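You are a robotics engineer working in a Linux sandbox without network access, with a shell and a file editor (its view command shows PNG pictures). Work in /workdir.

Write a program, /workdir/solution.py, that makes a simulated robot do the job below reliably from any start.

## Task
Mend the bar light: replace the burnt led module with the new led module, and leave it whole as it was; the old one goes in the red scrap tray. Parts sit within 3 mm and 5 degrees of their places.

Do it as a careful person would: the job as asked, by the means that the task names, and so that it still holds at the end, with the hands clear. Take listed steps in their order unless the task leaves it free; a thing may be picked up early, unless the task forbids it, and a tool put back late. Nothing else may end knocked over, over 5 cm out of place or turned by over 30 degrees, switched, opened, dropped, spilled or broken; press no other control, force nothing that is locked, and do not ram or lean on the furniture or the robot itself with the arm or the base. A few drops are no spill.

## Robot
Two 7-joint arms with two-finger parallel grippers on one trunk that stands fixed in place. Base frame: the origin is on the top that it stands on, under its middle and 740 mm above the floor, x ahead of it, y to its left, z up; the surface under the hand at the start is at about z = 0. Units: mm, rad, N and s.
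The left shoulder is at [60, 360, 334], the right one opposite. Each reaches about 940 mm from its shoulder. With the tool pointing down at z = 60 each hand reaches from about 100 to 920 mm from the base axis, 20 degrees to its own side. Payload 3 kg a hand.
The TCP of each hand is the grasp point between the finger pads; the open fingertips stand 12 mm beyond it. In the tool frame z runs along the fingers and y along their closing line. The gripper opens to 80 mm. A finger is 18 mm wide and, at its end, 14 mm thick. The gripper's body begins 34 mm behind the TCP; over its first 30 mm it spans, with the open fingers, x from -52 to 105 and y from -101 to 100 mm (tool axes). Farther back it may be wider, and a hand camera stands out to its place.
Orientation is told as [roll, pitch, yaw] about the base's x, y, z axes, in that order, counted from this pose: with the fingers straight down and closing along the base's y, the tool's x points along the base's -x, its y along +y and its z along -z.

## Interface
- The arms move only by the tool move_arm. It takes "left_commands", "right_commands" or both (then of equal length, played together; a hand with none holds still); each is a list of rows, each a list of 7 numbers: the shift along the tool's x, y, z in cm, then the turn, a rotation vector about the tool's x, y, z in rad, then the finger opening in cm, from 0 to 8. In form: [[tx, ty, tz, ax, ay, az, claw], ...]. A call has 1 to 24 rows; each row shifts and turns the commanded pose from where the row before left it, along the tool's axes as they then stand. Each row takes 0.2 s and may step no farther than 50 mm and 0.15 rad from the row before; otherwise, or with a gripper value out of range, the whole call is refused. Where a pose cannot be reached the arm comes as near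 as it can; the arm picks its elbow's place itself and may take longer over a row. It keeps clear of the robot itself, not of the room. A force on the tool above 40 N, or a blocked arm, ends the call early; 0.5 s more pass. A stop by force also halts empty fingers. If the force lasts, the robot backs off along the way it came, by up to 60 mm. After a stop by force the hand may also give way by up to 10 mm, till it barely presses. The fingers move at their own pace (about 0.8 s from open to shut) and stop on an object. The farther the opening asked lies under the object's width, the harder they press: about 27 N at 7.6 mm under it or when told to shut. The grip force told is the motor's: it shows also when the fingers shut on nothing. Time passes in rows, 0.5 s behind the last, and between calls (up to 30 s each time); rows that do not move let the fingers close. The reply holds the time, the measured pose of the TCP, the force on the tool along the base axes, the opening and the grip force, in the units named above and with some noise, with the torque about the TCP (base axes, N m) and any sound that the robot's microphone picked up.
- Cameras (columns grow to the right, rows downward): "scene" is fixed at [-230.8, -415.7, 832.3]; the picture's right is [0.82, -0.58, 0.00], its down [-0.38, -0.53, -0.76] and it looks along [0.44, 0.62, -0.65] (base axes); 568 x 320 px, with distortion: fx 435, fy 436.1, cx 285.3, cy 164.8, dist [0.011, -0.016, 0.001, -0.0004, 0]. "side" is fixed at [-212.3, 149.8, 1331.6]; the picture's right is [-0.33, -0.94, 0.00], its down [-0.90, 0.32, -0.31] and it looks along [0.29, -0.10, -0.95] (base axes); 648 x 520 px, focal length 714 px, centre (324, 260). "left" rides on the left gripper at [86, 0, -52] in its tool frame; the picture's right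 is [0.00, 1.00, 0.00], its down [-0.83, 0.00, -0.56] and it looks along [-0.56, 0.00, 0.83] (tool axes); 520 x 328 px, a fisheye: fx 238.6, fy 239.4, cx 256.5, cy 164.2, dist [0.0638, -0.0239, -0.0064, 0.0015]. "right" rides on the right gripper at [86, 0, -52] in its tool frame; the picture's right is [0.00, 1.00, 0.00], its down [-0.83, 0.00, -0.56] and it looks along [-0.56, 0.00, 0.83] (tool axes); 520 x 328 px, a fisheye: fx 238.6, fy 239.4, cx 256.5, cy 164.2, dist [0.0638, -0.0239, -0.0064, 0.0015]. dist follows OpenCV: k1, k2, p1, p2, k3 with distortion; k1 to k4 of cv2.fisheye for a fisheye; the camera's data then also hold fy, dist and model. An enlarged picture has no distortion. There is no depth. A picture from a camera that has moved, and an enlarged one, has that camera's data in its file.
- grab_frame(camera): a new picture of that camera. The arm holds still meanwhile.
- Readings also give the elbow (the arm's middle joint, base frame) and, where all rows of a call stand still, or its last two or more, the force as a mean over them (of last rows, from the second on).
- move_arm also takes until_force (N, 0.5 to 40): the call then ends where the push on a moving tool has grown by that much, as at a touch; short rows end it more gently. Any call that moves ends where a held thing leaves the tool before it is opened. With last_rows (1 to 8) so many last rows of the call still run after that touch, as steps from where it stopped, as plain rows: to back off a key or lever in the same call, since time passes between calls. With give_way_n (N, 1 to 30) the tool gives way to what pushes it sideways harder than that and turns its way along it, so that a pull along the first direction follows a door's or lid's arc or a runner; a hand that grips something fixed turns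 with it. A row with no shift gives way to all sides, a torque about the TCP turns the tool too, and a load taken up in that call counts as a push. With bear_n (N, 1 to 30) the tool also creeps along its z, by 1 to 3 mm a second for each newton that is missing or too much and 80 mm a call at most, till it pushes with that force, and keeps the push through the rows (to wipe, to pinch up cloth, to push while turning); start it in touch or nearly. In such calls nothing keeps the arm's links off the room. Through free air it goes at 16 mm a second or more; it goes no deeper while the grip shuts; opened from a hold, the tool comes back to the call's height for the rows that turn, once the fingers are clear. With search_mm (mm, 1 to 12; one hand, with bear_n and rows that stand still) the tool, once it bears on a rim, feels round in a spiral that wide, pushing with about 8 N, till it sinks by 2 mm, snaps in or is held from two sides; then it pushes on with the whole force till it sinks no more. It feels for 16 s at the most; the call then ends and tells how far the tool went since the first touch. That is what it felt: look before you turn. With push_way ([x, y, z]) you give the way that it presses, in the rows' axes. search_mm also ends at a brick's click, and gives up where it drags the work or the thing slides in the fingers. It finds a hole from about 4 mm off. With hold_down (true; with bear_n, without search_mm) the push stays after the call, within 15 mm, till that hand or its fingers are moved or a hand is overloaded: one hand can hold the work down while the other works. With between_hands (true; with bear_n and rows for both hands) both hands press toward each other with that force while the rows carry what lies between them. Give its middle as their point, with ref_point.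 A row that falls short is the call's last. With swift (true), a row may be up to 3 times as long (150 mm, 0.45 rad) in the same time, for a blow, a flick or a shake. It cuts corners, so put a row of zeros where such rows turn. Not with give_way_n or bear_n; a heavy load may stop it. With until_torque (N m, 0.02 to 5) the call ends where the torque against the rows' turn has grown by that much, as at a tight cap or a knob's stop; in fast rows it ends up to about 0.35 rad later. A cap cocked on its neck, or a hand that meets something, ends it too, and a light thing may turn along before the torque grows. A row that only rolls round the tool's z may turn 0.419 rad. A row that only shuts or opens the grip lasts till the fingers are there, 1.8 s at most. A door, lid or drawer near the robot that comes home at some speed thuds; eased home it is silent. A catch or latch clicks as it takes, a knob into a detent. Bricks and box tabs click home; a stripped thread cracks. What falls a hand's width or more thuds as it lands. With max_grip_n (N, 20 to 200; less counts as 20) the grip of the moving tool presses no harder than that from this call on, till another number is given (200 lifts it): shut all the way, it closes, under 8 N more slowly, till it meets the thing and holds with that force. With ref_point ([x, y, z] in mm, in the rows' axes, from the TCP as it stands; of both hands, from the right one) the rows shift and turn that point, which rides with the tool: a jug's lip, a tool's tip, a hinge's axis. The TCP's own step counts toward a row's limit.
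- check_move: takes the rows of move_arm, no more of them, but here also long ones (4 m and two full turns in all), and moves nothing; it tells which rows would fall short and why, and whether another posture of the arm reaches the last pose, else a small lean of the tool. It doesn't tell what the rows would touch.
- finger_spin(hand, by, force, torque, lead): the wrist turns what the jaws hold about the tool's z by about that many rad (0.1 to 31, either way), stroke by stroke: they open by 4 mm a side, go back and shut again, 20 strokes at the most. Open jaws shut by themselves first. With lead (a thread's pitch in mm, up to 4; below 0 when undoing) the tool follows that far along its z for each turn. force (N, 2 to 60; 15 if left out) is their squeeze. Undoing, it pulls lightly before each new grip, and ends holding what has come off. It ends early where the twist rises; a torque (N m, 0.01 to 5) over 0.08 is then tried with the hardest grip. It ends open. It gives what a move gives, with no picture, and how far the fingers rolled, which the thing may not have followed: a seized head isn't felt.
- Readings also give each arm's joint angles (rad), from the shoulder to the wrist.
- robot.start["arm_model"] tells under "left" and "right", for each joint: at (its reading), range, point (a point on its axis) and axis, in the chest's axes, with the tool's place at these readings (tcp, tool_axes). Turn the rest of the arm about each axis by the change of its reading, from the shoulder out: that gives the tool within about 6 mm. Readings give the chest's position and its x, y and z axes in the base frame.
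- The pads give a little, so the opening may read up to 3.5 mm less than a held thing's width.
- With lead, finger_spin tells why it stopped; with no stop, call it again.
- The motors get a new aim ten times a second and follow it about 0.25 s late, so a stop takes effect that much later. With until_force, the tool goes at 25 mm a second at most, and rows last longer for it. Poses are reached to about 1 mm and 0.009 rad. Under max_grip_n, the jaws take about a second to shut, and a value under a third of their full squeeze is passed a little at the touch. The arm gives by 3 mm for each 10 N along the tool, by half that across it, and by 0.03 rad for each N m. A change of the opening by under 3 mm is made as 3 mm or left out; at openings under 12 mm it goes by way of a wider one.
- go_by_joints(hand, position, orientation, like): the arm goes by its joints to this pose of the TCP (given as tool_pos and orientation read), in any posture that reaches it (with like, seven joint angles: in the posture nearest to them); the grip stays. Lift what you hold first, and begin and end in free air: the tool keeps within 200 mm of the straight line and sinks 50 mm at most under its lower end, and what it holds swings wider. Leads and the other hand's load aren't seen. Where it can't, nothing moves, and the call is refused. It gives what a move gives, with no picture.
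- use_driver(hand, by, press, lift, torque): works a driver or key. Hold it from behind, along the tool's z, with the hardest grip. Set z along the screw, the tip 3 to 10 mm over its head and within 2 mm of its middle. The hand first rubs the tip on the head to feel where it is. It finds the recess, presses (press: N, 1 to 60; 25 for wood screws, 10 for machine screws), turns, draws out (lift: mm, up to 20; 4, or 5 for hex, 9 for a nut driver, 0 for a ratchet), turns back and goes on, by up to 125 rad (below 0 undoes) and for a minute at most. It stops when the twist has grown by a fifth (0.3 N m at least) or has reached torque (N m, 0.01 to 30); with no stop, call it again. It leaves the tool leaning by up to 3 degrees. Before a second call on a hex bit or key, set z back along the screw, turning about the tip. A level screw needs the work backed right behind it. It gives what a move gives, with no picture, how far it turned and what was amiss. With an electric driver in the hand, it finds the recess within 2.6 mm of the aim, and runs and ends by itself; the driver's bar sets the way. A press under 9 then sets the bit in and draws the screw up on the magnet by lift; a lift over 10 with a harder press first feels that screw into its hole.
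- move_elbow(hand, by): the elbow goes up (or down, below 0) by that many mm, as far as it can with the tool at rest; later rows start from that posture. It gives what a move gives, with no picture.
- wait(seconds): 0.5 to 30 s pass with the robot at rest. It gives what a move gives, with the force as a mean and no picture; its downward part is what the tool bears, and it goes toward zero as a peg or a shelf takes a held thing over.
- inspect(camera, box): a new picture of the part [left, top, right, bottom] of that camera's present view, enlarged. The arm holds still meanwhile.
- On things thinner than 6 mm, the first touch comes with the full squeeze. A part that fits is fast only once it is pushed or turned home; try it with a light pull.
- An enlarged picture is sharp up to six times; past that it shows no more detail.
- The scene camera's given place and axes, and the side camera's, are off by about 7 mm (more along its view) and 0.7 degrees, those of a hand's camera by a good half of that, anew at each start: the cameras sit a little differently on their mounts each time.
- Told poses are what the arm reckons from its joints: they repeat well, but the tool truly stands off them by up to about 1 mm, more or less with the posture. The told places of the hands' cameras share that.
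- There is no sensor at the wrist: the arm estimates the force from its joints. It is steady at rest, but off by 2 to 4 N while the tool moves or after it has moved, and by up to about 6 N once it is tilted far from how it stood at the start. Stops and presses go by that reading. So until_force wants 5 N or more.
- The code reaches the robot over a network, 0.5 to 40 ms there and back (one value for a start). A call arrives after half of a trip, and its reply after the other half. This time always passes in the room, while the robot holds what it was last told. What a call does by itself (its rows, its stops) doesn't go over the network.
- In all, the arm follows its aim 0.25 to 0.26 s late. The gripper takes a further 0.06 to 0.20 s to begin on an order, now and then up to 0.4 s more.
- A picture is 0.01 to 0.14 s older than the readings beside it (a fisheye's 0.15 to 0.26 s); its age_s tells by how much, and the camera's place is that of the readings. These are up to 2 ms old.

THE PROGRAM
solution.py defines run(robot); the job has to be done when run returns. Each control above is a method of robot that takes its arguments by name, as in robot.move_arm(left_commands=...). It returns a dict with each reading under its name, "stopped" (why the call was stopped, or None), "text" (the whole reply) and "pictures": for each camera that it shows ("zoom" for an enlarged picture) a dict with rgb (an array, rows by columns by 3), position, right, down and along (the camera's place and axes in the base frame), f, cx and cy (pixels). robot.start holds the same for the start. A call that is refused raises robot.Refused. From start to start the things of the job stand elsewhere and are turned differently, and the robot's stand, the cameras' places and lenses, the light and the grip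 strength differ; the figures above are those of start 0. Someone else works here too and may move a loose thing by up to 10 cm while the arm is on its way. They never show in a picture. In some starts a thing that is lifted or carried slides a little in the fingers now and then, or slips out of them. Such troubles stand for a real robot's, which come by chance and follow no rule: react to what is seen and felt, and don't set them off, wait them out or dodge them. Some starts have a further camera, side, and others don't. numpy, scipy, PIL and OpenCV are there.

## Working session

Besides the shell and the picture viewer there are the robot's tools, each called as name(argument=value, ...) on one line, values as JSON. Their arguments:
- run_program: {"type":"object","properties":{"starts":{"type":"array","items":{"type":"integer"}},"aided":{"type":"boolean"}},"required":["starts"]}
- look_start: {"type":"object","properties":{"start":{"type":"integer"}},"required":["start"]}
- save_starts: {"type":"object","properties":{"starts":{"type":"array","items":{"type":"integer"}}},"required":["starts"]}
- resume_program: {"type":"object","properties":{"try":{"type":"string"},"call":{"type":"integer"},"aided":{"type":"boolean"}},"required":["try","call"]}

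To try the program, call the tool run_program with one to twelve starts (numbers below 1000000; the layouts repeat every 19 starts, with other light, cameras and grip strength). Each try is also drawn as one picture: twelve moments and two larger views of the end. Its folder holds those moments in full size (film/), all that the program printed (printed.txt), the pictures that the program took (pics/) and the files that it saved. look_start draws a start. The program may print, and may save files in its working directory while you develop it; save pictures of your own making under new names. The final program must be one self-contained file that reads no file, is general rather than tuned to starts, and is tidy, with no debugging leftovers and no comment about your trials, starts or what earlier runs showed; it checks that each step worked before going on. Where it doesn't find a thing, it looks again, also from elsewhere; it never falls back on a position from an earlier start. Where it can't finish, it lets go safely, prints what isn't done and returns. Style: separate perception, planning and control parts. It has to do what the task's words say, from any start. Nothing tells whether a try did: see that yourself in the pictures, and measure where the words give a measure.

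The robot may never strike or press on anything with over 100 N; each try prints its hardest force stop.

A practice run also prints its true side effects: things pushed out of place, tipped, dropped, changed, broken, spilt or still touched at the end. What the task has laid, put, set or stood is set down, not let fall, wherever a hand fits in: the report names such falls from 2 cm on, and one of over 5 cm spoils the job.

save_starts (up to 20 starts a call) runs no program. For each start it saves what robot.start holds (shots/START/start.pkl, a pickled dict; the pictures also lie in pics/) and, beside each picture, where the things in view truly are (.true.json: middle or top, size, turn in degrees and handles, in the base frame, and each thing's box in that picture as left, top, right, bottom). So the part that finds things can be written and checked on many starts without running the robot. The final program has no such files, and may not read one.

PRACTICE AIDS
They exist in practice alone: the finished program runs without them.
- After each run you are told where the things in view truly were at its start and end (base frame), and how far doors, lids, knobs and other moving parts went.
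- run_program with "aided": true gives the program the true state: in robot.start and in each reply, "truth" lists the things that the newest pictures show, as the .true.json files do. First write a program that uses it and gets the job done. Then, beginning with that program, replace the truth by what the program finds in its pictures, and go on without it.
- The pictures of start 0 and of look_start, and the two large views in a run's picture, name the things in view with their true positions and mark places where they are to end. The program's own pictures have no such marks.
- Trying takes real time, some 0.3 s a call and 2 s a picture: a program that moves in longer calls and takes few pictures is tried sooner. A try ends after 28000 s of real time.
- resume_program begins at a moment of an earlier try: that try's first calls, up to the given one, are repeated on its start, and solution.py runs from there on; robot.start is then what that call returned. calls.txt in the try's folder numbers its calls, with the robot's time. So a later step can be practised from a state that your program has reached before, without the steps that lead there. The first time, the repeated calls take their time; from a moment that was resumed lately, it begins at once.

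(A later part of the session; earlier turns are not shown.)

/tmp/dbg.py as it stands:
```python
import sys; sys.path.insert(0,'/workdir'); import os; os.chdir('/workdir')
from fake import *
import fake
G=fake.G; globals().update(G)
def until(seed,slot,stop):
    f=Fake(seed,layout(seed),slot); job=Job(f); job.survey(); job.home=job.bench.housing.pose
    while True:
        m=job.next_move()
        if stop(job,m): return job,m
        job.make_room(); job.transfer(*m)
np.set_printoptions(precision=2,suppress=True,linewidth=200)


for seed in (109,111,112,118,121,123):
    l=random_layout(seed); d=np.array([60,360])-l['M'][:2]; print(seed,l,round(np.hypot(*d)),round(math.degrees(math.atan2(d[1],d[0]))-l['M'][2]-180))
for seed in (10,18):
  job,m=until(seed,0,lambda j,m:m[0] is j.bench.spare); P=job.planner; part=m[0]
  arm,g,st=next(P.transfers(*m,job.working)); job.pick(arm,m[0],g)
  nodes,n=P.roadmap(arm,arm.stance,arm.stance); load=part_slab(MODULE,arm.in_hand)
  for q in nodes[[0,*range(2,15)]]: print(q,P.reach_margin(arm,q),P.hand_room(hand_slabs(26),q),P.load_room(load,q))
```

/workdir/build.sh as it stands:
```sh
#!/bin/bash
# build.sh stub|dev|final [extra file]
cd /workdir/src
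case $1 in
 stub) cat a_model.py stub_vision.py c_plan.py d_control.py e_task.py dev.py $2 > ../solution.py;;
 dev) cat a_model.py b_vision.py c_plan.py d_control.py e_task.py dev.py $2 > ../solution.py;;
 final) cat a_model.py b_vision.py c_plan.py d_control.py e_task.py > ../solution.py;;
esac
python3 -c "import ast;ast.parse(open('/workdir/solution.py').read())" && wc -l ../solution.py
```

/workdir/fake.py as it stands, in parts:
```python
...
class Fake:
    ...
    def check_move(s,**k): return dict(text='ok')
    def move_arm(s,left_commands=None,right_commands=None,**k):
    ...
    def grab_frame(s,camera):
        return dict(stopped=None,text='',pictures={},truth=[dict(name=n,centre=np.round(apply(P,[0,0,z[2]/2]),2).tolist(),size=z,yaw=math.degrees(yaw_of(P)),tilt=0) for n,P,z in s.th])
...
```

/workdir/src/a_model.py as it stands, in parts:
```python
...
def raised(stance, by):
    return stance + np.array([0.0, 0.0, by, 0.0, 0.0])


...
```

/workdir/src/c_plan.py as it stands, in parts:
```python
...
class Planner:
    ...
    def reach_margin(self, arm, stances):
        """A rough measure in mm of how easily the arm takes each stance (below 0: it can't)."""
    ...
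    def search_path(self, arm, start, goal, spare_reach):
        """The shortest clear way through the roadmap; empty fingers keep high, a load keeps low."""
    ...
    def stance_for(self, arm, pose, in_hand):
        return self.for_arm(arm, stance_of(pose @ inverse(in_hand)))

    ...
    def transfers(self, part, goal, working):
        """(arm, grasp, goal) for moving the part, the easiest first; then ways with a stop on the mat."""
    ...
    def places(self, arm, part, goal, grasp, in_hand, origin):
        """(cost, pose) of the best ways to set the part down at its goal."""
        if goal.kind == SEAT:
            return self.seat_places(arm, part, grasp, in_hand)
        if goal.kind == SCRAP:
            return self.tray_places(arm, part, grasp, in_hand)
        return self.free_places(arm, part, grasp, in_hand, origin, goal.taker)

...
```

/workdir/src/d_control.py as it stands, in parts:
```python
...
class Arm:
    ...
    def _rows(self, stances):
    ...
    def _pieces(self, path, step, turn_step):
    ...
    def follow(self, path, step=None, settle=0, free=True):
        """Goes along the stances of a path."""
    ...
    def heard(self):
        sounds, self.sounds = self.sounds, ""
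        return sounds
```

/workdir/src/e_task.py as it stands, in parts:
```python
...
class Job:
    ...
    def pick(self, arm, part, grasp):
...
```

```bash
cd /workdir && cat > /tmp/head.py <<'E'
import numpy as np
class Pop(Exception): pass
def run(robot):
    claw=[0.0]
    def mv(tag,rows,c=None,**k):
        if c is not None: claw[0]=c
        r=robot.move_arm(right_commands=[list(map(float,x))+[claw[0]] for x in rows],**k)
        h=[l for l in r['text'].splitlines() if l.startswith('heard')]
        print(tag,r['right_tool_pos'],'F',r['right_ft_force'],'T',r['right_torque'],r['right_opening'],r['right_grasp_force'],h,(r['stopped'] or '')[:30])
        if any('pop' in x for x in h): raise Pop
    def tr():
        t=robot.grab_frame(camera='right')['truth']
        print([(x['name'][:8],x['centre'],x['yaw'],x['tilt']) for x in t if 'housing' in x['name'] or 'clip' in x['name']][:2])
    Z=[0]*6
    try: exp(mv,tr,Z)
    except Pop: pass
    tr()
E
cat /tmp/head.py - > solution.py <<'E'
def exp(mv,tr,Z):
    mv('open',[Z,Z],6)
    mv('close',[Z,Z],0)
    mv('tw',[[0,0,-.05,0,0,.02],[0,0,-.05,0,0,-.04],[0,0,-.05,0,0,.02],Z])
    mv('dn',[[0,0,.15,0,0,0],Z])
    mv('open',[Z,Z],6)
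    mv('dn',[[0,0,.2,0,0,0],Z])
    mv('close',[Z,Z],0)
    mv('tw',[[0,0,-.05,0,0,.02],[0,0,-.05,0,0,-.04],[0,0,-.05,0,0,.02],Z])
    mv('dn',[[0,0,.15,0,0,0],Z])
    mv('open',[Z,Z],6)
    mv('side',[[0,.2,0,0,0,0],Z])
    mv('close',[Z,Z],0)
    mv('tw',[[0,0,-.05,0,0,.02],[0,0,-.05,0,0,-.04],[0,0,-.05,0,0,.02],Z])
    tr()
E
```

```text
(no output)
```

resume_program(try="016_start10", call=78, aided=true)

```text
start 10: the program ran to its end; ended at 103 s after 9 calls; force stops 0; side effects: bl clip0 is still touched; picture: runs/018_start10/film.png
truly, at the start (base frame, mm): bar light housing middle [154.0, 13.0, 26.0], turned -106.0 degrees; led module middle [97.0, 228.0, 17.0], turned -53.0 degrees; glare frame middle [154.0, 13.0, 25.0], turned -106.0 degrees; opal diffuser middle [154.0, 13.0, 36.0], turned -106.0 degrees; end clip middle [182.0, 112.0, 52.0], turned -106.0 degrees; end clip middle [126.0, -86.0, 52.0], turned -106.0 degrees; scrap top [230.0, -240.0, 4.0], turned -90.0 degrees; leaflet middle [486.0, 5.0, 133.0], turned -92.0 degrees; black antistatic tote middle [500.0, 490.0, 28.0], turned -91.0 degrees; price list book middle [500.0, -360.0, 8.0], turned -94.0 degrees
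truly, at the end (base frame, mm): bar light housing middle [155.0, 13.0, 26.0], turned -105.0 degrees; led module middle [97.0, 228.0, 17.0], turned -53.0 degrees; glare frame middle [155.0, 13.0, 25.0], turned -105.0 degrees; opal diffuser middle [155.0, 13.0, 36.0], turned -105.0 degrees; end clip middle [182.0, 112.0, 54.0], turned -105.0 degrees; end clip middle [115.0, -145.0, 8.0], turned -105.0 degrees; scrap top [230.0, -240.0, 4.0], turned -90.0 degrees; module rest middle [97.0, 228.0, 6.0], turned 37.0 degrees; leaflet middle [486.0, 5.0, 133.0], turned -92.0 degrees; red scrap tray middle [230.0, -240.0, 15.0], turned -90.0 degrees
open [181.9, 112.3, 59.7] F [0.6, 3.0, -0.2] T [-0.43, 0.35, 0.14] 59.5 0.1 [] 
close [181.8, 112.2, 60.1] F [-1.9, 1.9, 2.9] T [-0.42, 0.24, 0.05] 43.5 32.9 [] 
tw [181.9, 112.1, 60.1] F [0.1, 2.4, -3.9] T [-0.16, 0.14, 0.01] 43.5 33.3 [] 
dn [181.9, 112.1, 60.1] F [-0.3, 0.6, 1.5] T [-0.18, 0.12, -0.01] 43.5 32.8 [] 
open [181.7, 112.3, 58.7] F [-0.2, 1.4, 0.0] T [-0.17, 0.19, 0.18] 59.5 0.1 [] 
dn [182.0, 112.1, 57.2] F [-0.5, 1.9, 0.8] T [-0.32, 0.15, 0.2] 59.5 0.1 [] 
close [182.0, 112.2, 57.2] F [-0.1, 1.7, 0.8] T [-0.32, 0.18, 0.17] 43.9 33.1 [] 
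tw [181.7, 112.2, 59.2] F [-1.1, 2.1, 0.3] T [-0.27, 0.04, 0.04] 43.9 32.2 ['heard: pop'] 
[('bar ligh', [155.0, 13.0, 26.0], -105.0, 0), ('end clip', [182.0, 112.0, 54.0], -105.0, 0)]
```

```bash
cd /workdir && sed 's/right/left/g' /tmp/head.py > solution.py && cat >> solution.py <<'E'
def exp(mv,tr,Z):
    tw=[[0,0,-.05,0,0,.02],[0,0,-.05,0,0,-.04],[0,0,-.05,0,0,.02],Z]
    mv('open',[Z,Z],6)
    mv('up',[[0,0,-.6,0,0,0],Z])
    for k in range(7):
        mv('close',[Z,Z],0,max_grip_n=20)
        mv('close',[Z,Z],0,max_grip_n=200)
        mv('tw',tw)
        mv('dn',[[0,0,.15,0,0,0],Z])
        mv('open',[Z,Z],6)
        mv('dn',[[0,0,.1,0,0,0],Z])
E
grep -n "pick/grip/close" runs/016_start10/log.txt | head -2 | cut -c1-150
```

```text
50:51 t=57.6 move_arm left pick/grip/close/set_claw pos=[125.3, -86.1, 58.1] o=[-0.005, 0.0, -1.852] F=[-1.0, -1.2, 1.9] open=43.9   
51:52 t=58.5 move_arm left pick/grip/close/set_claw pos=[125.3, -86.1, 58.1] o=[-0.005, 0.0, -1.852] F=[-1.1, -1.0, 2.2] open=43.9   
```

resume_program(try="016_start10", call=52, aided=true)

```text
start 10: the program ran to its end; ended at 64 s after 6 calls; force stops 0; side effects: bl clip1 is still touched; picture: runs/019_start10/film.png
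truly, at the start (base frame, mm): bar light housing middle [154.0, 13.0, 26.0], turned -106.0 degrees; led module middle [97.0, 228.0, 17.0], turned -53.0 degrees; glare frame middle [154.0, 13.0, 25.0], turned -106.0 degrees; opal diffuser middle [154.0, 13.0, 36.0], turned -106.0 degrees; end clip middle [182.0, 112.0, 52.0], turned -106.0 degrees; end clip middle [126.0, -86.0, 52.0], turned -106.0 degrees; scrap top [230.0, -240.0, 4.0], turned -90.0 degrees; leaflet middle [486.0, 5.0, 133.0], turned -92.0 degrees; black antistatic tote middle [500.0, 490.0, 28.0], turned -91.0 degrees; price list book middle [500.0, -360.0, 8.0], turned -94.0 degrees
truly, at the end (base frame, mm): bar light housing middle [154.0, 13.0, 26.0], turned -106.0 degrees; led module middle [97.0, 228.0, 17.0], turned -53.0 degrees; glare frame middle [154.0, 13.0, 25.0], turned -106.0 degrees; opal diffuser middle [154.0, 13.0, 36.0], turned -106.0 degrees; end clip middle [182.0, 112.0, 52.0], turned -106.0 degrees; end clip middle [127.0, -87.0, 53.0], turned -105.0 degrees; scrap top [230.0, -240.0, 4.0], turned -90.0 degrees; red scrap tray middle [230.0, -240.0, 15.0], turned -90.0 degrees; leaflet middle [486.0, 5.0, 133.0], turned -92.0 degrees; cream tape roll middle [300.0, -650.0, 24.0], turned -90.0 degrees; boxed suction cups middle [220.0, -890.0, 17.0], turned -87.0 degrees; boxed spare lens middle [140.0, -775.0, 20.0], turned -84.0 degrees; black antistatic tote middle [500.0, -730.0, 28.0], turned -85.0 degrees; boxed test probes middle [125.0, -895.0, 13.0], turned -95.0 degrees
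open [125.2, -86.2, 58.2] F [-1.0, -1.1, 1.9] T [0.12, -0.12, -0.01] 59.8 0.1 [] 
up [126.0, -85.6, 64.2] F [-2.2, -1.3, -0.4] T [0.16, -0.29, -0.14] 59.8 0.0 [] 
close [126.0, -85.7, 64.1] F [-1.9, -1.2, -0.1] T [0.14, -0.27, -0.13] 43.9 19.1 [] 
close [126.0, -85.7, 64.1] F [-1.9, -1.3, -0.1] T [0.15, -0.29, -0.14] 43.5 32.4 [] 
tw [125.9, -86.0, 65.1] F [-1.4, -0.6, 2.3] T [0.12, -0.21, -0.02] 43.5 32.6 ['heard: pop'] 
[('bar ligh', [154.0, 13.0, 26.0], -106.0, 0), ('end clip', [182.0, 112.0, 52.0], -106.0, 0)]
```

```bash
cd /workdir && cat /tmp/head.py - > solution.py <<'E'
def exp(mv,tr,Z):
    tw=[[0,0,-.05,0,0,.02],[0,0,-.05,0,0,-.04],[0,0,-.05,0,0,.02],Z]
    mv('open',[Z,Z],6)
    mv('up',[[0,0,-.6,0,0,0],Z])
    for k in range(9):
        mv('close',[Z,Z],0,max_grip_n=20)
        mv('close',[Z,Z],0,max_grip_n=200)
        mv('tw',tw)
        mv('dn',[[0,0,.15,0,0,0],Z])
        mv('open',[Z,Z],6)
        mv('dn',[[0,0,.1,0,0,0],Z])
E
```

```text
(no output)
```

resume_program(try="016_start10", call=78, aided=true)

```text
start 10: the program ran to its end; ended at 100 s after 6 calls; force stops 0; side effects: bl clip0 is still touched; picture: runs/020_start10/film.png
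truly, at the start (base frame, mm): bar light housing middle [154.0, 13.0, 26.0], turned -106.0 degrees; led module middle [97.0, 228.0, 17.0], turned -53.0 degrees; glare frame middle [154.0, 13.0, 25.0], turned -106.0 degrees; opal diffuser middle [154.0, 13.0, 36.0], turned -106.0 degrees; end clip middle [182.0, 112.0, 52.0], turned -106.0 degrees; end clip middle [126.0, -86.0, 52.0], turned -106.0 degrees; scrap top [230.0, -240.0, 4.0], turned -90.0 degrees; leaflet middle [486.0, 5.0, 133.0], turned -92.0 degrees; black antistatic tote middle [500.0, 490.0, 28.0], turned -91.0 degrees; price list book middle [500.0, -360.0, 8.0], turned -94.0 degrees
truly, at the end (base frame, mm): bar light housing middle [154.0, 13.0, 26.0], turned -106.0 degrees; led module middle [97.0, 228.0, 17.0], turned -53.0 degrees; glare frame middle [154.0, 13.0, 25.0], turned -106.0 degrees; opal diffuser middle [154.0, 13.0, 36.0], turned -106.0 degrees; end clip middle [182.0, 112.0, 54.0], turned -105.0 degrees; end clip middle [115.0, -145.0, 8.0], turned -105.0 degrees; scrap top [230.0, -240.0, 4.0], turned -90.0 degrees; module rest middle [97.0, 228.0, 6.0], turned 37.0 degrees; leaflet middle [486.0, 5.0, 133.0], turned -92.0 degrees; red scrap tray middle [230.0, -240.0, 15.0], turned -90.0 degrees
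open [181.9, 112.3, 59.7] F [0.6, 3.0, -0.2] T [-0.43, 0.35, 0.14] 59.5 0.1 [] 
up [181.8, 112.3, 65.1] F [1.3, 2.6, -1.9] T [-0.28, 0.29, -0.02] 59.5 0.0 [] 
close [181.7, 111.9, 65.3] F [2.0, 1.0, -1.9] T [-0.24, 0.38, 0.1] 43.9 19.3 [] 
close [181.7, 111.9, 65.3] F [1.5, 2.2, -2.0] T [-0.22, 0.38, 0.09] 43.5 32.7 [] 
tw [181.8, 112.0, 66.8] F [-0.8, 2.8, -0.3] T [-0.31, 0.11, -0.07] 43.5 32.0 ['heard: pop'] 
[('bar ligh', [154.0, 13.0, 26.0], -106.0, 0), ('end clip', [182.0, 112.0, 54.0], -105.0, 0)]
```

```bash
cd /workdir && cat /tmp/head.py - > solution.py <<'E'
def exp(mv,tr,Z):
    tw=[[0,0,-.05,0,0,.02],[0,0,-.05,0,0,-.04],[0,0,-.05,0,0,.02],Z]
    for k in range(6):
        mv('tw',tw)
        tr()
E
```

```text
(no output)
```

resume_program(try="016_start10", call=78, aided=true)

```text
start 10: the program ran to its end; ended at 102 s after 13 calls; force stops 0; side effects: bl clip0 is still touched; picture: runs/021_start10/film.png
truly, at the start (base frame, mm): bar light housing middle [154.0, 13.0, 26.0], turned -106.0 degrees; led module middle [97.0, 228.0, 17.0], turned -53.0 degrees; glare frame middle [154.0, 13.0, 25.0], turned -106.0 degrees; opal diffuser middle [154.0, 13.0, 36.0], turned -106.0 degrees; end clip middle [182.0, 112.0, 52.0], turned -106.0 degrees; end clip middle [126.0, -86.0, 52.0], turned -106.0 degrees; scrap top [230.0, -240.0, 4.0], turned -90.0 degrees; leaflet middle [486.0, 5.0, 133.0], turned -92.0 degrees; black antistatic tote middle [500.0, 490.0, 28.0], turned -91.0 degrees; price list book middle [500.0, -360.0, 8.0], turned -94.0 degrees
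truly, at the end (base frame, mm): bar light housing middle [156.0, 13.0, 30.0], turned -105.0 degrees; led module middle [97.0, 228.0, 17.0], turned -53.0 degrees; glare frame middle [156.0, 13.0, 29.0], turned -105.0 degrees; opal diffuser middle [156.0, 13.0, 40.0], turned -105.0 degrees; end clip middle [183.0, 112.0, 59.0], turned -105.0 degrees; end clip middle [115.0, -145.0, 8.0], turned -105.0 degrees; scrap top [230.0, -240.0, 4.0], turned -90.0 degrees; module rest middle [97.0, 228.0, 6.0], turned 37.0 degrees; leaflet middle [486.0, 5.0, 133.0], turned -92.0 degrees; red scrap tray middle [230.0, -240.0, 15.0], turned -90.0 degrees
tw [182.4, 112.0, 59.8] F [1.1, 2.7, -3.1] T [-0.52, 0.34, -0.08] 43.5 32.3 [] 
[('bar ligh', [155.0, 12.0, 26.0], -106.0, 0), ('end clip', [182.0, 112.0, 52.0], -105.0, 0)]
tw [182.2, 111.7, 61.2] F [1.1, 0.7, -4.1] T [-0.17, 0.2, -0.02] 43.5 32.4 [] 
[('bar ligh', [155.0, 12.0, 27.0], -105.0, 0), ('end clip', [182.0, 112.0, 53.0], -105.0, 0)]
tw [182.2, 111.9, 62.6] F [1.1, 2.5, -5.1] T [-0.07, 0.16, 0.02] 43.5 31.9 [] 
[('bar ligh', [156.0, 13.0, 28.0], -105.0, 1), ('end clip', [182.0, 112.0, 55.0], -105.0, 1)]
tw [181.9, 112.4, 63.7] F [1.6, 2.5, -6.2] T [0.0, 0.33, 0.08] 43.5 32.7 [] 
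[('bar ligh', [156.0, 13.0, 28.0], -105.0, 1), ('end clip', [182.0, 112.0, 56.0], -105.0, 1)]
tw [182.1, 112.1, 64.8] F [0.2, 2.4, -6.1] T [0.02, 0.22, 0.0] 43.5 32.3 [] 
[('bar ligh', [155.0, 13.0, 29.0], -105.0, 1), ('end clip', [182.0, 112.0, 57.0], -105.0, 1)]
tw [182.6, 112.3, 66.7] F [-0.7, 1.5, -6.9] T [0.08, 0.08, 0.0] 43.5 32.6 [] 
[('bar ligh', [156.0, 13.0, 30.0], -105.0, 2), ('end clip', [183.0, 112.0, 59.0], -105.0, 2)]
[('bar ligh', [156.0, 13.0, 30.0], -105.0, 2), ('end clip', [183.0, 112.0, 59.0], -105.0, 2)]
```

```bash
cd /workdir && cat > solution.py <<'E'
import numpy as np
def run(robot):
    st=dict(claw=0.0,z=58.0)
    def mv(rows,c=None,**k):
        if c is not None: st['claw']=c
        r=robot.move_arm(right_commands=[list(map(float,x))+[st['claw']] for x in rows],**k)
        st['z']-=10*sum(x[2] for x in rows)
        r['h']=' '.join(l[7:] for l in r['text'].splitlines() if l.startswith('heard'))
        return r
    Z=[0]*6
    def goz(z,n=1): 
        d=(st['z']-z)/10/n
        return mv([[0,0,d,0,0,0]]*n+[Z])
    tw=[[0,0,-.05,0,0,.02],[0,0,-.05,0,0,-.04],[0,0,-.05,0,0,.02],Z]
    for z in (58.5,59.5,60.5,57.5,61.5,56.5,62.5,59,60,58,57,63.5,61,58.5,59.5):
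        mv([Z,Z],6); goz(70); goz(z,4)
        a=mv([Z,Z],0,max_grip_n=20); b=mv([Z,Z],0,max_grip_n=200); c=mv(tw)
        out=f"aim {z} z={b['right_tool_pos'][2]} open {b['right_opening']} F{b['right_ft_force']} [{a['h']}|{b['h']}|{c['h']}] F{c['right_ft_force'][2]}"
        if 'pop' in a['h']+b['h']+c['h']:
            for d in (4,6,8):
                r=goz(z-d,5)
                if 'snap' in r['h']: out+=f" snap {d} {r['right_ft_force'][2]}"; break
        goz(z)
        print(out)
E
```

```text
(no output)
```

resume_program(try="016_start10", call=78, aided=true)

```text
start 10: the program ran to its end; ended at 257 s after 123 calls; force stops 0; side effects: bl clip0 is still touched; picture: runs/022_start10/film.png
truly, at the start (base frame, mm): bar light housing middle [154.0, 13.0, 26.0], turned -106.0 degrees; led module middle [97.0, 228.0, 17.0], turned -53.0 degrees; glare frame middle [154.0, 13.0, 25.0], turned -106.0 degrees; opal diffuser middle [154.0, 13.0, 36.0], turned -106.0 degrees; end clip middle [182.0, 112.0, 52.0], turned -106.0 degrees; end clip middle [126.0, -86.0, 52.0], turned -106.0 degrees; scrap top [230.0, -240.0, 4.0], turned -90.0 degrees; leaflet middle [486.0, 5.0, 133.0], turned -92.0 degrees; black antistatic tote middle [500.0, 490.0, 28.0], turned -91.0 degrees; price list book middle [500.0, -360.0, 8.0], turned -94.0 degrees
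truly, at the end (base frame, mm): bar light housing middle [154.0, 14.0, 26.0], turned -106.0 degrees; led module middle [97.0, 228.0, 17.0], turned -53.0 degrees; glare frame middle [154.0, 14.0, 25.0], turned -106.0 degrees; opal diffuser middle [155.0, 14.0, 36.0], turned -107.0 degrees; end clip middle [182.0, 113.0, 52.0], turned -106.0 degrees; end clip middle [115.0, -145.0, 8.0], turned -105.0 degrees; scrap top [230.0, -240.0, 4.0], turned -90.0 degrees; module rest middle [97.0, 228.0, 6.0], turned 37.0 degrees; leaflet middle [486.0, 5.0, 133.0], turned -92.0 degrees; red scrap tray middle [230.0, -240.0, 15.0], turned -90.0 degrees
aim 58.5 z=59.7 open 43.5 F[-0.2, 1.0, -0.8] [||] F-3.0
aim 59.5 z=60.7 open 43.5 F[-1.0, 2.3, 0.5] [||pop] F0.2 snap 6 18.4
aim 60.5 z=61.4 open 43.5 F[1.0, 2.3, 0.0] [||pop] F-1.0 snap 6 16.4
aim 57.5 z=58.6 open 43.9 F[0.4, 2.2, 0.7] [||] F0.0
aim 61.5 z=62.5 open 43.5 F[0.1, 1.8, 0.4] [|pop|] F-0.3 snap 6 17.6
aim 56.5 z=57.6 open 43.9 F[0.6, 1.0, 0.7] [||pop] F-0.7 snap 6 17.9
aim 62.5 z=63.7 open 43.5 F[-0.5, 1.6, 0.3] [||pop] F0.6 snap 6 17.2
aim 59 z=59.8 open 43.5 F[-1.0, 1.7, 0.2] [||] F-2.9
aim 60 z=60.9 open 43.5 F[-0.9, 2.2, 1.2] [||] F-2.1
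aim 58 z=59.0 open 43.9 F[-1.1, 0.7, 0.7] [||] F-1.1
aim 57 z=58.0 open 43.9 F[0.6, 2.7, 0.0] [||pop] F-0.2 snap 6 18.9
aim 63.5 z=64.8 open 43.5 F[0.7, 1.8, 0.0] [||pop] F-1.3 snap 6 17.3
aim 61 z=62.2 open 43.5 F[0.5, 1.3, 1.4] [||pop] F-1.2 snap 6 17.9
aim 58.5 z=59.5 open 43.5 F[0.3, 2.6, -0.8] [||] F-4.6
aim 59.5 z=61.1 open 43.5 F[-0.5, 1.7, 0.6] [||pop] F0.4 snap 6 18.6
```

```bash
cd /workdir
cat > src/x_park.py <<'E'


def MAIN(job):
    import re
    R, L = job.arms
    for arm in job.arms:
        arm.follow([raised(arm.stance, 420 - arm.stance[2])])
    def probe(path):
        r = job.eyes.robot.check_move(right_commands=R._rows(R._pieces(path, 1000.0, 2.5)))
        m = re.search(r"row (\d+): the arm would meet (.*?); short by ([\d.]+) mm and ([\d.]+)", r["text"])
        if "fall short" not in r["text"]: return "ok"
        return f"r{m[1]}:{m[2][4:9]}{float(m[3]):.0f}" if m else r["text"][33:90]
    def park(h):
        h = math.radians(h)
        return np.array([60 + 470 * math.cos(h), 360 + 470 * math.sin(h), 420, h - 0.25, 0])
    for h in (59, 90, 120, 150):
        L.follow([park(h)], settle=2)
        if h == 59: R.follow([np.array([300, 0, 420, 1.6, 0]), np.array([260, 60, 200, 1.6, 0])])
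        job.eyes.robot.failed = 0
        out = []
        for d in (-90, -60, -30, 0, 15):
            u = np.array([math.cos(math.radians(d)), math.sin(math.radians(d))])
            far, near = np.array([60, 360]) + 260 * u, np.array([60, 360]) + 100 * u
            if d == -90: far = np.array([140, 130])
            yaw = 2.2 if d < -40 else 1.6
            out.append((d, probe([np.array([*far, 200, yaw, 0]), np.array([*far, 30, yaw, 0]), np.array([*near, 30, yaw, 0])])))
        print(h, "r=100+", out)
        out = []
        for yaw, pitch in ((1.57, 0), (2.4, 0), (3.1, 0), (1.57, -.12), (1.57, -.3), (2.4, -.12), (2.4, -.3), (3.1, -.12), (3.1, -.3)):
            out.append((yaw, pitch, probe([np.array([300, 200, 200, yaw, pitch]), np.array([280, 390, 55, yaw, pitch]), np.array([230, 390, 55, yaw, pitch]), np.array([230, 390, 18, yaw, pitch])])))
        print("  tray", out)
        print("  ", job.eyes.robot.last["left_joint angles"])
E
./build.sh stub x_park.py
```

```text
1382 ../solution.py
```

run_program(starts=[3], aided=true)

```text
start 3: the program ran to its end; ended at 20 s after 63 calls; force stops 0; side effects: none; picture: runs/023_start3/film.png
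truly, at the start (base frame, mm): bar light housing middle [118.0, -89.0, 26.0], turned -95.0 degrees; led module middle [243.0, 271.0, 17.0], turned -64.0 degrees; glare frame middle [118.0, -89.0, 25.0], turned -95.0 degrees; opal diffuser middle [118.0, -89.0, 36.0], turned -95.0 degrees; end clip middle [127.0, 13.0, 52.0], turned -95.0 degrees; end clip middle [110.0, -192.0, 52.0], turned -95.0 degrees; scrap top [230.0, -290.0, 4.0], turned -90.0 degrees; leaflet middle [472.0, -46.0, 133.0], turned -80.0 degrees; price list book middle [500.0, -410.0, 8.0], turned -94.0 degrees; red scrap tray middle [230.0, -290.0, 15.0], turned -90.0 degrees
truly, at the end (base frame, mm): bar light housing middle [118.0, -89.0, 26.0], turned -95.0 degrees; led module middle [243.0, 271.0, 17.0], turned -64.0 degrees; glare frame middle [118.0, -89.0, 25.0], turned -95.0 degrees; opal diffuser middle [118.0, -89.0, 36.0], turned -95.0 degrees; end clip middle [127.0, 13.0, 52.0], turned -95.0 degrees; end clip middle [110.0, -192.0, 52.0], turned -95.0 degrees; scrap top [230.0, -290.0, 4.0], turned -90.0 degrees; leaflet middle [472.0, -46.0, 133.0], turned -80.0 degrees; module rest middle [243.0, 271.0, 6.0], turned 26.0 degrees; red scrap tray middle [230.0, -290.0, 15.0], turned -90.0 degrees
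59 r=100+ [(-90, 'r3:other70'), (-60, 'r3:other58'), (-30, 'r3:robot90'), (0, 'r3:robot106'), (15, '1, 2, 3 (row 1: the arm is stretched; short by 23.0 mm an')]
  tray [(1.57, 0, 'r3:other30'), (2.4, 0, 'r3:robot10'), (3.1, 0, 'ok'), (1.57, -0.12, 'r3:robot34'), (1.57, -0.3, 'r3:robot36'), (2.4, -0.12, 'r3:other8'), (2.4, -0.3, 'ok'), (3.1, -0.12, 'ok'), (3.1, -0.3, 'ok')]
   [-0.185, -0.398, -0.73, 2.143, -0.272, 1.311, -0.024]
90 r=100+ [(-90, 'r3:other74'), (-60, 'r3:other68'), (-30, 'r3:robot90'), (0, 'r3:robot106'), (15, '1, 2, 3 (row 1: the arm is stretched; short by 23.0 mm an')]
  tray [(1.57, 0, 'r3:other30'), (2.4, 0, 'r3:other30'), (3.1, 0, 'r3:other29'), (1.57, -0.12, 'r3:other40'), (1.57, -0.3, 'r3:robot36'), (2.4, -0.12, 'r3:other10'), (2.4, -0.3, 'ok'), (3.1, -0.12, 'r3:other10'), (3.1, -0.3, 'ok')]
   [-0.487, -0.508, -0.908, 2.133, -0.401, 1.356, 0.082]
120 r=100+ [(-90, 'r3:other63'), (-60, 'r3:other69'), (-30, 'r3:robot90'), (0, 'r3:robot106'), (15, 'r1:other90')]
  tray [(1.57, 0, 'r2:other94'), (2.4, 0, 'r2:other81'), (3.1, 0, 'r2:other72'), (1.57, -0.12, 'r3:other40'), (1.57, -0.3, 'r3:robot36'), (2.4, -0.12, 'r3:other40'), (2.4, -0.3, 'ok'), (3.1, -0.12, 'r3:other40'), (3.1, -0.3, 'r3:other25')]
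   [-0.826, -0.648, -1.011, 2.119, -0.546, 1.428, 0.204]
150 r=100+ [(-90, 'r3:robot63'), (-60, 'r3:other58'), (-30, 'r3:robot90'), (0, 'r1:other10'), (15, 'r1:other125')]
  tray [(1.57, 0, 'r2:other96'), (2.4, 0, 'r2:other82'), (3.1, 0, 'r2:other84'), (1.57, -0.12, 'r3:other50'), (1.57, -0.3, 'r3:robot36'), (2.4, -0.12, 'r2:other24'), (2.4, -0.3, 'r3:other9'), (3.1, -0.12, 'r2:other60'), (3.1, -0.3, 'r3:other45')]
   [-1.21, -0.798, -1.059, 2.103, -0.675, 1.517, 0.305]
calls 63 checks 56 failed 14 pics 0 t 19.4 real 24 cpu 1
```

```bash
cd /workdir && python3 - <<'E'
import pickle
for r in ('016_start1','016_start3','016_start9','016_start15','016_start16'):
    S=pickle.load(open(f'runs/{r}/shots.pkl','rb'))
    last=None
    for s in S:
        o='left' if s['cam']=='right' else 'right'
        j=(o,[round(x,1) for x in s['reply'][o+'_joint angles']],[round(x,-1) for x in s['reply'][o+'_elbow']])
        if j!=last: print(r,s['n'],j)
        last=j
st=pickle.load(open('shots/1/start.pkl','rb')); print(st['arm_model']['left']); print(st['arm_model']['right'])
E
sed -n 112,135p runs/016_start1/log.txt | grep -v "^   " | cut -c1-200
```

```text
016_start1 7 ('left', [-0.1, -0.4, -0.8, 2.2, -0.3, 1.3, 0.0], [-30.0, 410.0, 640.0])
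016_start1 28 ('right', [-1.0, -0.3, -0.0, 2.2, -0.0, 1.2, -0.2], [50.0, -350.0, 660.0])
016_start3 7 ('left', [-0.2, -0.4, -0.7, 2.2, -0.3, 1.3, -0.0], [-20.0, 400.0, 650.0])
016_start3 28 ('right', [-0.5, -0.3, -0.5, 2.2, -0.2, 1.2, -0.1], [10.0, -380.0, 660.0])
016_start3 148 ('left', [-0.5, -0.3, -0.5, 2.2, -0.2, 1.2, -0.1], [10.0, 380.0, 660.0])
016_start3 173 ('right', [-1.3, -0.3, 0.3, 2.2, 0.1, 1.2, -0.3], [80.0, -340.0, 660.0])
016_start3 237 ('left', [-0.6, -0.3, -0.4, 2.2, -0.1, 1.2, -0.1], [20.0, 370.0, 660.0])
016_start9 7 ('left', [-0.6, -0.3, -0.4, 2.2, -0.1, 1.2, -0.1], [20.0, 370.0, 660.0])
016_start9 28 ('right', [-1.1, -0.3, 0.0, 2.2, 0.0, 1.2, -0.2], [60.0, -350.0, 660.0])
016_start9 34 ('right', [-1.0, -0.3, 0.0, 2.2, 0.0, 1.2, -0.2], [60.0, -350.0, 660.0])
016_start9 52 ('left', [-0.7, -0.3, -0.3, 2.2, -0.1, 1.2, -0.2], [30.0, 370.0, 660.0])
016_start9 151 ('right', [-0.0, -0.5, -0.9, 2.2, -0.4, 1.3, 0.1], [-40.0, -420.0, 640.0])
016_start9 174 ('left', [-0.0, -0.5, -0.9, 2.2, -0.4, 1.3, 0.1], [-40.0, 420.0, 640.0])
016_start15 7 ('left', [-0.8, -0.3, -0.2, 2.2, -0.1, 1.2, -0.2], [40.0, 360.0, 660.0])
016_start15 28 ('right', [-1.1, -0.3, 0.1, 2.2, 0.0, 1.2, -0.3], [60.0, -350.0, 660.0])
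016_start15 52 ('left', [-0.9, -0.3, -0.1, 2.2, -0.0, 1.2, -0.2], [40.0, 360.0, 660.0])
016_start15 91 ('left', [-0.9, -0.3, -0.1, 2.2, -0.0, 1.2, -0.2], [50.0, 360.0, 660.0])
016_start15 166 ('right', [-0.8, -0.3, -0.2, 2.2, -0.1, 1.2, -0.2], [40.0, -360.0, 660.0])
016_start15 191 ('left', [-0.8, -0.3, -0.2, 2.2, -0.1, 1.2, -0.2], [30.0, 360.0, 660.0])
016_start16 7 ('left', [-0.8, -0.3, -0.2, 2.2, -0.0, 1.2, -0.2], [40.0, 360.0, 660.0])
016_start16 28 ('right', [-0.9, -0.3, -0.1, 2.2, -0.0, 1.2, -0.2], [50.0, -360.0, 660.0])
016_start16 74 ('left', [-0.9, -0.3, -0.1, 2.2, -0.0, 1.2, -0.2], [40.0, 360.0, 660.0])
{'at': [0.52308, 0.34941, 0.09041, 1.7298, -0.03543, 1.06378, 0.62588], 'range': [[-2.86234, 2.86234], [-1.72788, 1.72788], [-2.86234, 2.86234], [0.10472, 3.03687], [-2.86234, 2.86234], [-0.57596, 3.12414], [-3.64774, 2.07694]], 'point': [[60.0, 360.0, 0.0], [60.0, 360.0, 0.0], [153.7, 306.0, 296.9], [216.9, 260.9, 268.8], [523.2, 43.4, 154.5], [523.2, 43.4, 154.5], [594.6, -8.1, 47.5]], 'axis': [[0.0, 0.0, -1.0], [0.4995, 0.8663, 0.0], [-0.2966, 0.171, -0.9396], [0.571, 0.8204, -0.0309], [-0.7089, 0.5117, 0.4855], [0.5853, 0.8108, 0.0], [-0.0002, 0.0001, 1.0]], 'slides': [False, False, False, False, False, False, False], 'tcp': [594.6, -8.1, -52.5], 'tool_axes': [[-1.0, -0.0006, -0.0002], [-0.0006, 1.0, -0.0001], [0.0002, -0.0001, -1.0]]}
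{'at': [-0.60877, -0.58503, 0.05672, 2.75291, 0.03735, 0.97389, -0.58399], 'range': [[-2.86234, 2.86234], [-1.72788, 1.72788], [-2.86234, 2.86234], [0.10472, 3.03687], [-2.86234, 2.86234], [-0.57596, 3.12414], [-3.64774, 2.07694]], 'point': [[60.0, -360.0, 0.0], [60.0, -360.0, 0.0], [-83.1, -260.2, 263.5], [-24.1, -295.7, 309.0], [281.4, -493.3, 161.1], [281.4, -493.3, 161.1], [354.8, -541.7, 54.0]], 'axis': [[0.0, 0.0, 1.0], [0.5719, 0.8203, 0.0], [-0.453, 0.3158, 0.8337], [0.5322, 0.846, -0.0313], [0.6902, -0.455, -0.5627], [0.5501, 0.8351, -0.0005], [-0.0008, 0.0, -1.0]], 'slides': [False, False, False, False, False, False, False], 'tcp': [354.7, -541.7, -46.0], 'tool_axes': [[-1.0, -0.0015, 0.0008], [-0.0015, 1.0, 0.0], [-0.0008, 0.0, -1.0]]}
107 t=135.9 move_arm left next_move/find_burnt/go/follow pos=[142.3, -91.0, 129.9] o=[0.0, 0.0, -0.782] F=[1.6, -2.0, 0.3] open=60.5   
108 t=135.9 grab_frame left next_move/find_burnt/look pos=None o=None F=None open=None   
== pick ['left', 'burnt module', 'g-12/0.0/0.0']
109 t=136.9 move_arm left pick/grip/follow pos=[142.5, -91.0, 129.9] o=[0.0, 0.0, -0.791] F=[1.1, -1.9, 0.5] open=60.5   
110 t=137.9 move_arm left pick/grip/set_claw pos=[142.5, -91.0, 129.8] o=[0.0, 0.0, -0.791] F=[0.8, -1.7, 0.5] open=42.5   
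112 t=139.4 move_arm left pick/grip/go/follow pos=[150.9, -99.0, 55.2] o=[0.0, 0.0, -0.791] F=[2.3, -2.0, 0.7] open=42.5   
113 t=139.4 grab_frame left pick/grip/sight/look pos=None o=None F=None open=None   
114 t=140.4 move_arm left pick/grip/follow pos=[150.6, -99.5, 51.1] o=[0.0, 0.0, -0.78] F=[1.5, -2.0, 1.4] open=42.5   
115 t=143.2 move_arm left pick/grip/lower pos=[150.5, -99.6, 30.3] o=[0.0, 0.0, -0.78] F=[1.5, -1.4, 0.0] open=42.5   
116 t=144.9 move_arm left pick/grip/close/set_claw pos=[150.5, -99.6, 30.2] o=[0.0, 0.0, -0.782] F=[1.5, -1.5, -0.1] open=25.7   
117 t=145.8 move_arm left pick/grip/close/set_claw pos=[150.5, -99.6, 30.2] o=[0.0, 0.0, -0.782] F=[1.6, -1.4, 0.0] open=25.4   
118 t=147.2 move_arm left pick/follow pos=[150.2, -99.3, 44.1] o=[0.0, 0.0, -0.782] F=[1.9, -1.5, -1.5] open=25.4   
119 t=148.5 move_arm left pick/follow pos=[150.5, -99.1, 55.1] o=[0.0, 0.0, -0.782] F=[1.1, 0.1, -0.8] open=25.4   
120 t=148.5 grab_frame left pick/look pos=None o=None F=None open=None   
== place ['left', 'scrap', 'g-12/0.0/0.0']
121 check place/approach/go/route/can_follow 'left hand would fall short: row 2, 3, 4 (row 2: the arm would meet the other arm; short by 10.0 mm and 0.052 rad; no clear posture reaches the last pose f
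122 check place/approach/go/route/can_follow 'left hand would fall short: row 3, 4 (row 3: the arm would meet the other arm; short by 3.0 mm and 0.052 rad; no clear posture reaches the last pose from 
123 check place/approach/go/route/can_follow 'left hand would fall short: row 3, 4 (row 3: the arm would meet the other arm; short by 3.0 mm and 0.052 rad; no clear posture reaches the last pose from 
== place ['left', 'aside', 'g-12/0.0/0.0']
125 t=151.0 move_arm left place/approach/go/follow pos=[69.5, -147.2, 38.7] o=[0.0, 0.0, -0.78] F=[-0.4, 0.4, -0.3] open=25.4   
```

View /workdir/runs/016_start1/film.png

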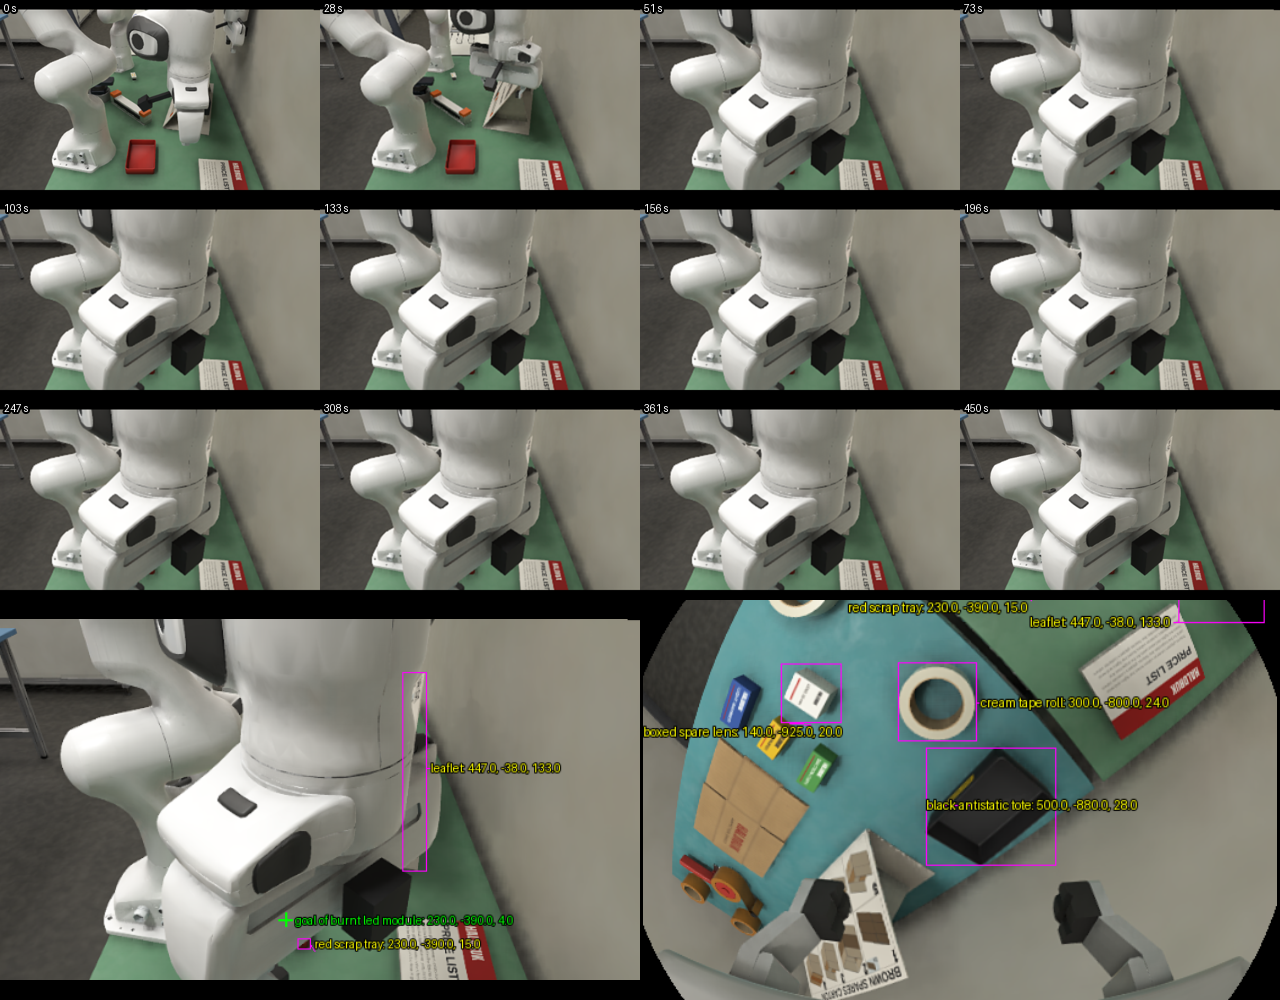

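```bash
cd /workdir && grep -n "check" runs/016_start15/log.txt | sed -E 's/place.approach.go.route.can_follow//; s/hand would fall short//; s/the arm would meet//; s/reaches the last pose//' | cut -c1-170 | sed -n '1,28p'; cat > /tmp/d1.py <<'E'
exec(open('/tmp/dbg.py').read().split('for seed in (109')[0])
job,m=until(15,0,lambda j,m:sum(c.seated for c in j.bench.clips)==1); P=job.planner
arm,g,st=next(P.transfers(*m,job.working)); job.pick(arm,m[0],g); print(arm.stance)
for c,pose in P.places(arm,m[0],st,g,arm.in_hand,arm.stance):
    q=raised(P.stance_for(arm,pose,arm.in_hand),25); print('goal',q,P.reach_margin(arm,q)); print(np.array(P.search_path(arm,arm.stance,q,0)))
job,m=until(15,0,lambda j,m:m[0] is j.bench.spare); P=job.planner
arm,g,st=next(P.transfers(*m,job.working)); job.pick(arm,m[0],g); print(arm.stance)
for c,pose in P.places(arm,m[0],st,g,arm.in_hand,arm.stance):
    q=raised(P.stance_for(arm,pose,arm.in_hand),25); print('goal',q,P.reach_margin(arm,q)); print(np.array(P.search_path(arm,arm.stance,q,0)))
E
python3 /tmp/d1.py
```

```text
96:92 check  "right : row 2 (row 2:  the robot's body; short by 94.0 mm and 0.768 rad; no clear posture  from here; it does with the tool turned by [-0.227, 0.14, -0.035]
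97:93 check  "right : row 2, 3 (row 2:  the robot's body; short by 89.0 mm and 0.838 rad; no clear posture  from here; it does with the tool turned by [-0.227, 0.14, -0.0
98:94 check  "right : row 2, 3 (row 2:  the robot's body; short by 89.0 mm and 0.838 rad; no clear posture  from here; it does with the tool turned by [-0.227, 0.14, -0.0
99:95 check  'right : row 1, 2, 3 (row 1:  the other arm; short by 22.0 mm and 0.244 rad; another posture of the arm )'
100:96 check  'right : row 4 (row 4:  the other arm; short by 193.0 mm and 0.541 rad; another posture of the arm )'
101:97 check  'right : row 1, 2 (row 1:  the other arm; short by 107.0 mm and 1.257 rad; another posture of the arm )'
102:98 check  'right : row 1, 2 (row 1:  the other arm; short by 35.0 mm and 0.768 rad; another posture of the arm )'
103:99 check  'right : row 2 (row 2:  the other arm; short by 143.0 mm and 0.908 rad; another posture of the arm )'
105:100 check  "right : row 2 (row 2:  the robot's body; short by 94.0 mm and 0.768 rad; no clear posture  from here; it does with the tool turned by [-0.227, 0.14, -0.03
106:101 check  "right : row 2, 3 (row 2:  the robot's body; short by 89.0 mm and 0.838 rad; no clear posture  from here; it does with the tool turned by [-0.227, 0.14, -0
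107:102 check  "right : row 2, 3 (row 2:  the robot's body; short by 89.0 mm and 0.838 rad; no clear posture  from here; it does with the tool turned by [-0.227, 0.14, -0
108:103 check  'right : row 1, 2, 3 (row 1:  the other arm; short by 22.0 mm and 0.244 rad; another posture of the arm )'
109:104 check  'right : row 4 (row 4:  the other arm; short by 193.0 mm and 0.541 rad; another posture of the arm )'
110:105 check  'right : row 1, 2 (row 1:  the other arm; short by 107.0 mm and 1.257 rad; another posture of the arm )'
111:106 check  'right : row 1, 2 (row 1:  the other arm; short by 35.0 mm and 0.768 rad; another posture of the arm )'
112:107 check  'right : row 2 (row 2:  the other arm; short by 143.0 mm and 0.908 rad; another posture of the arm )'
129:121 check  'right : row 1, 2, 3 (row 1:  the other arm; short by 68.0 mm and 0.035 rad; no clear posture  from here; it does with the tool turned by [0.244, -0.07, 0.
130:122 check  'right : row 2, 3, 4 (row 2:  the other arm; short by 152.0 mm and 0.0 rad; no clear posture  from here; it does with the tool turned by [0.244, -0.07, 0.0
131:123 check  'right : row 1, 2, 3, 4 (row 1:  the other arm; short by 60.0 mm and 0.227 rad; no clear posture  from here; it does with the tool turned by [0.524, 0.0, 0
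214:199 check  "right : row 3 (row 3:  the robot's body; short by 34.0 mm and 0.07 rad; another posture of the arm )"
215:200 check  "right : row 3 (row 3:  the robot's body; short by 34.0 mm and 0.07 rad; another posture of the arm )"
216:201 check  "right : row 3 (row 3:  the robot's body; short by 34.0 mm and 0.07 rad; another posture of the arm )"
217:202 check  "right : row 2 (row 2:  the robot's body; short by 61.0 mm and 0.035 rad; another posture of the arm )"
218:203 check  "right : row 2 (row 2:  the robot's body; short by 62.0 mm and 0.157 rad; another posture of the arm )"
219:204 check  "right : row 2 (row 2:  the robot's body; short by 62.0 mm and 0.157 rad; another posture of the arm )"
220:205 check  "right : row 3 (row 3:  the robot's body; short by 48.0 mm and 0.087 rad; no clear posture  from here; it does with the tool turned by [-0.262, 0.0, 0.0] r
221:206 check  "right : row 3 (row 3:  the robot's body; short by 48.0 mm and 0.087 rad; no clear posture  from here; it does with the tool turned by [-0.262, 0.0, 0.0] r
222:207 check  "right : row 3 (row 3:  the robot's body; short by 48.0 mm and 0.087 rad; no clear posture  from here; it does with the tool turned by [-0.262, 0.0, 0.0] r
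shift [ 16. -24.]
[180.65 220.11  83.84   1.38  -0.12]
goal [ 54.   144.    39.84   0.26  -0.12] [14.58]
[[150.   210.   110.     1.38  -0.12]
 [ 54.   144.    39.84   0.26  -0.12]]
goal [270.   408.    39.84   1.31  -0.12] [13.03]
[[205.   280.    70.     2.1   -0.12]
 [260.   350.    70.     2.1   -0.12]
 [270.   408.    39.84   1.31  -0.12]]
goal [234.   384.    39.84   3.14  -0.12] [26.57]
[[205.   280.    70.     2.1   -0.12]
 [234.   384.    39.84   3.14  -0.12]]
shift [ 16. -24.]
slot 0
[267.   173.    51.     0.17   0.  ]
goal [ 366. -264.   39.    0.    0.] [33.44]
[[ 315.   -210.     70.      0.17    0.  ]
 [ 366.   -264.     39.      0.      0.  ]]
goal [ 366.   -288.     39.      0.26    0.  ] [27.5]
[[ 315.   -210.     70.      0.26    0.  ]
 [ 366.   -288.     39.      0.26    0.  ]]
goal [ 354.   -252.     39.      0.79    0.  ] [26.43]
[[ 315.   -140.     70.      0.17    0.  ]
 [ 354.   -252.     39.      0.79    0.  ]]
```

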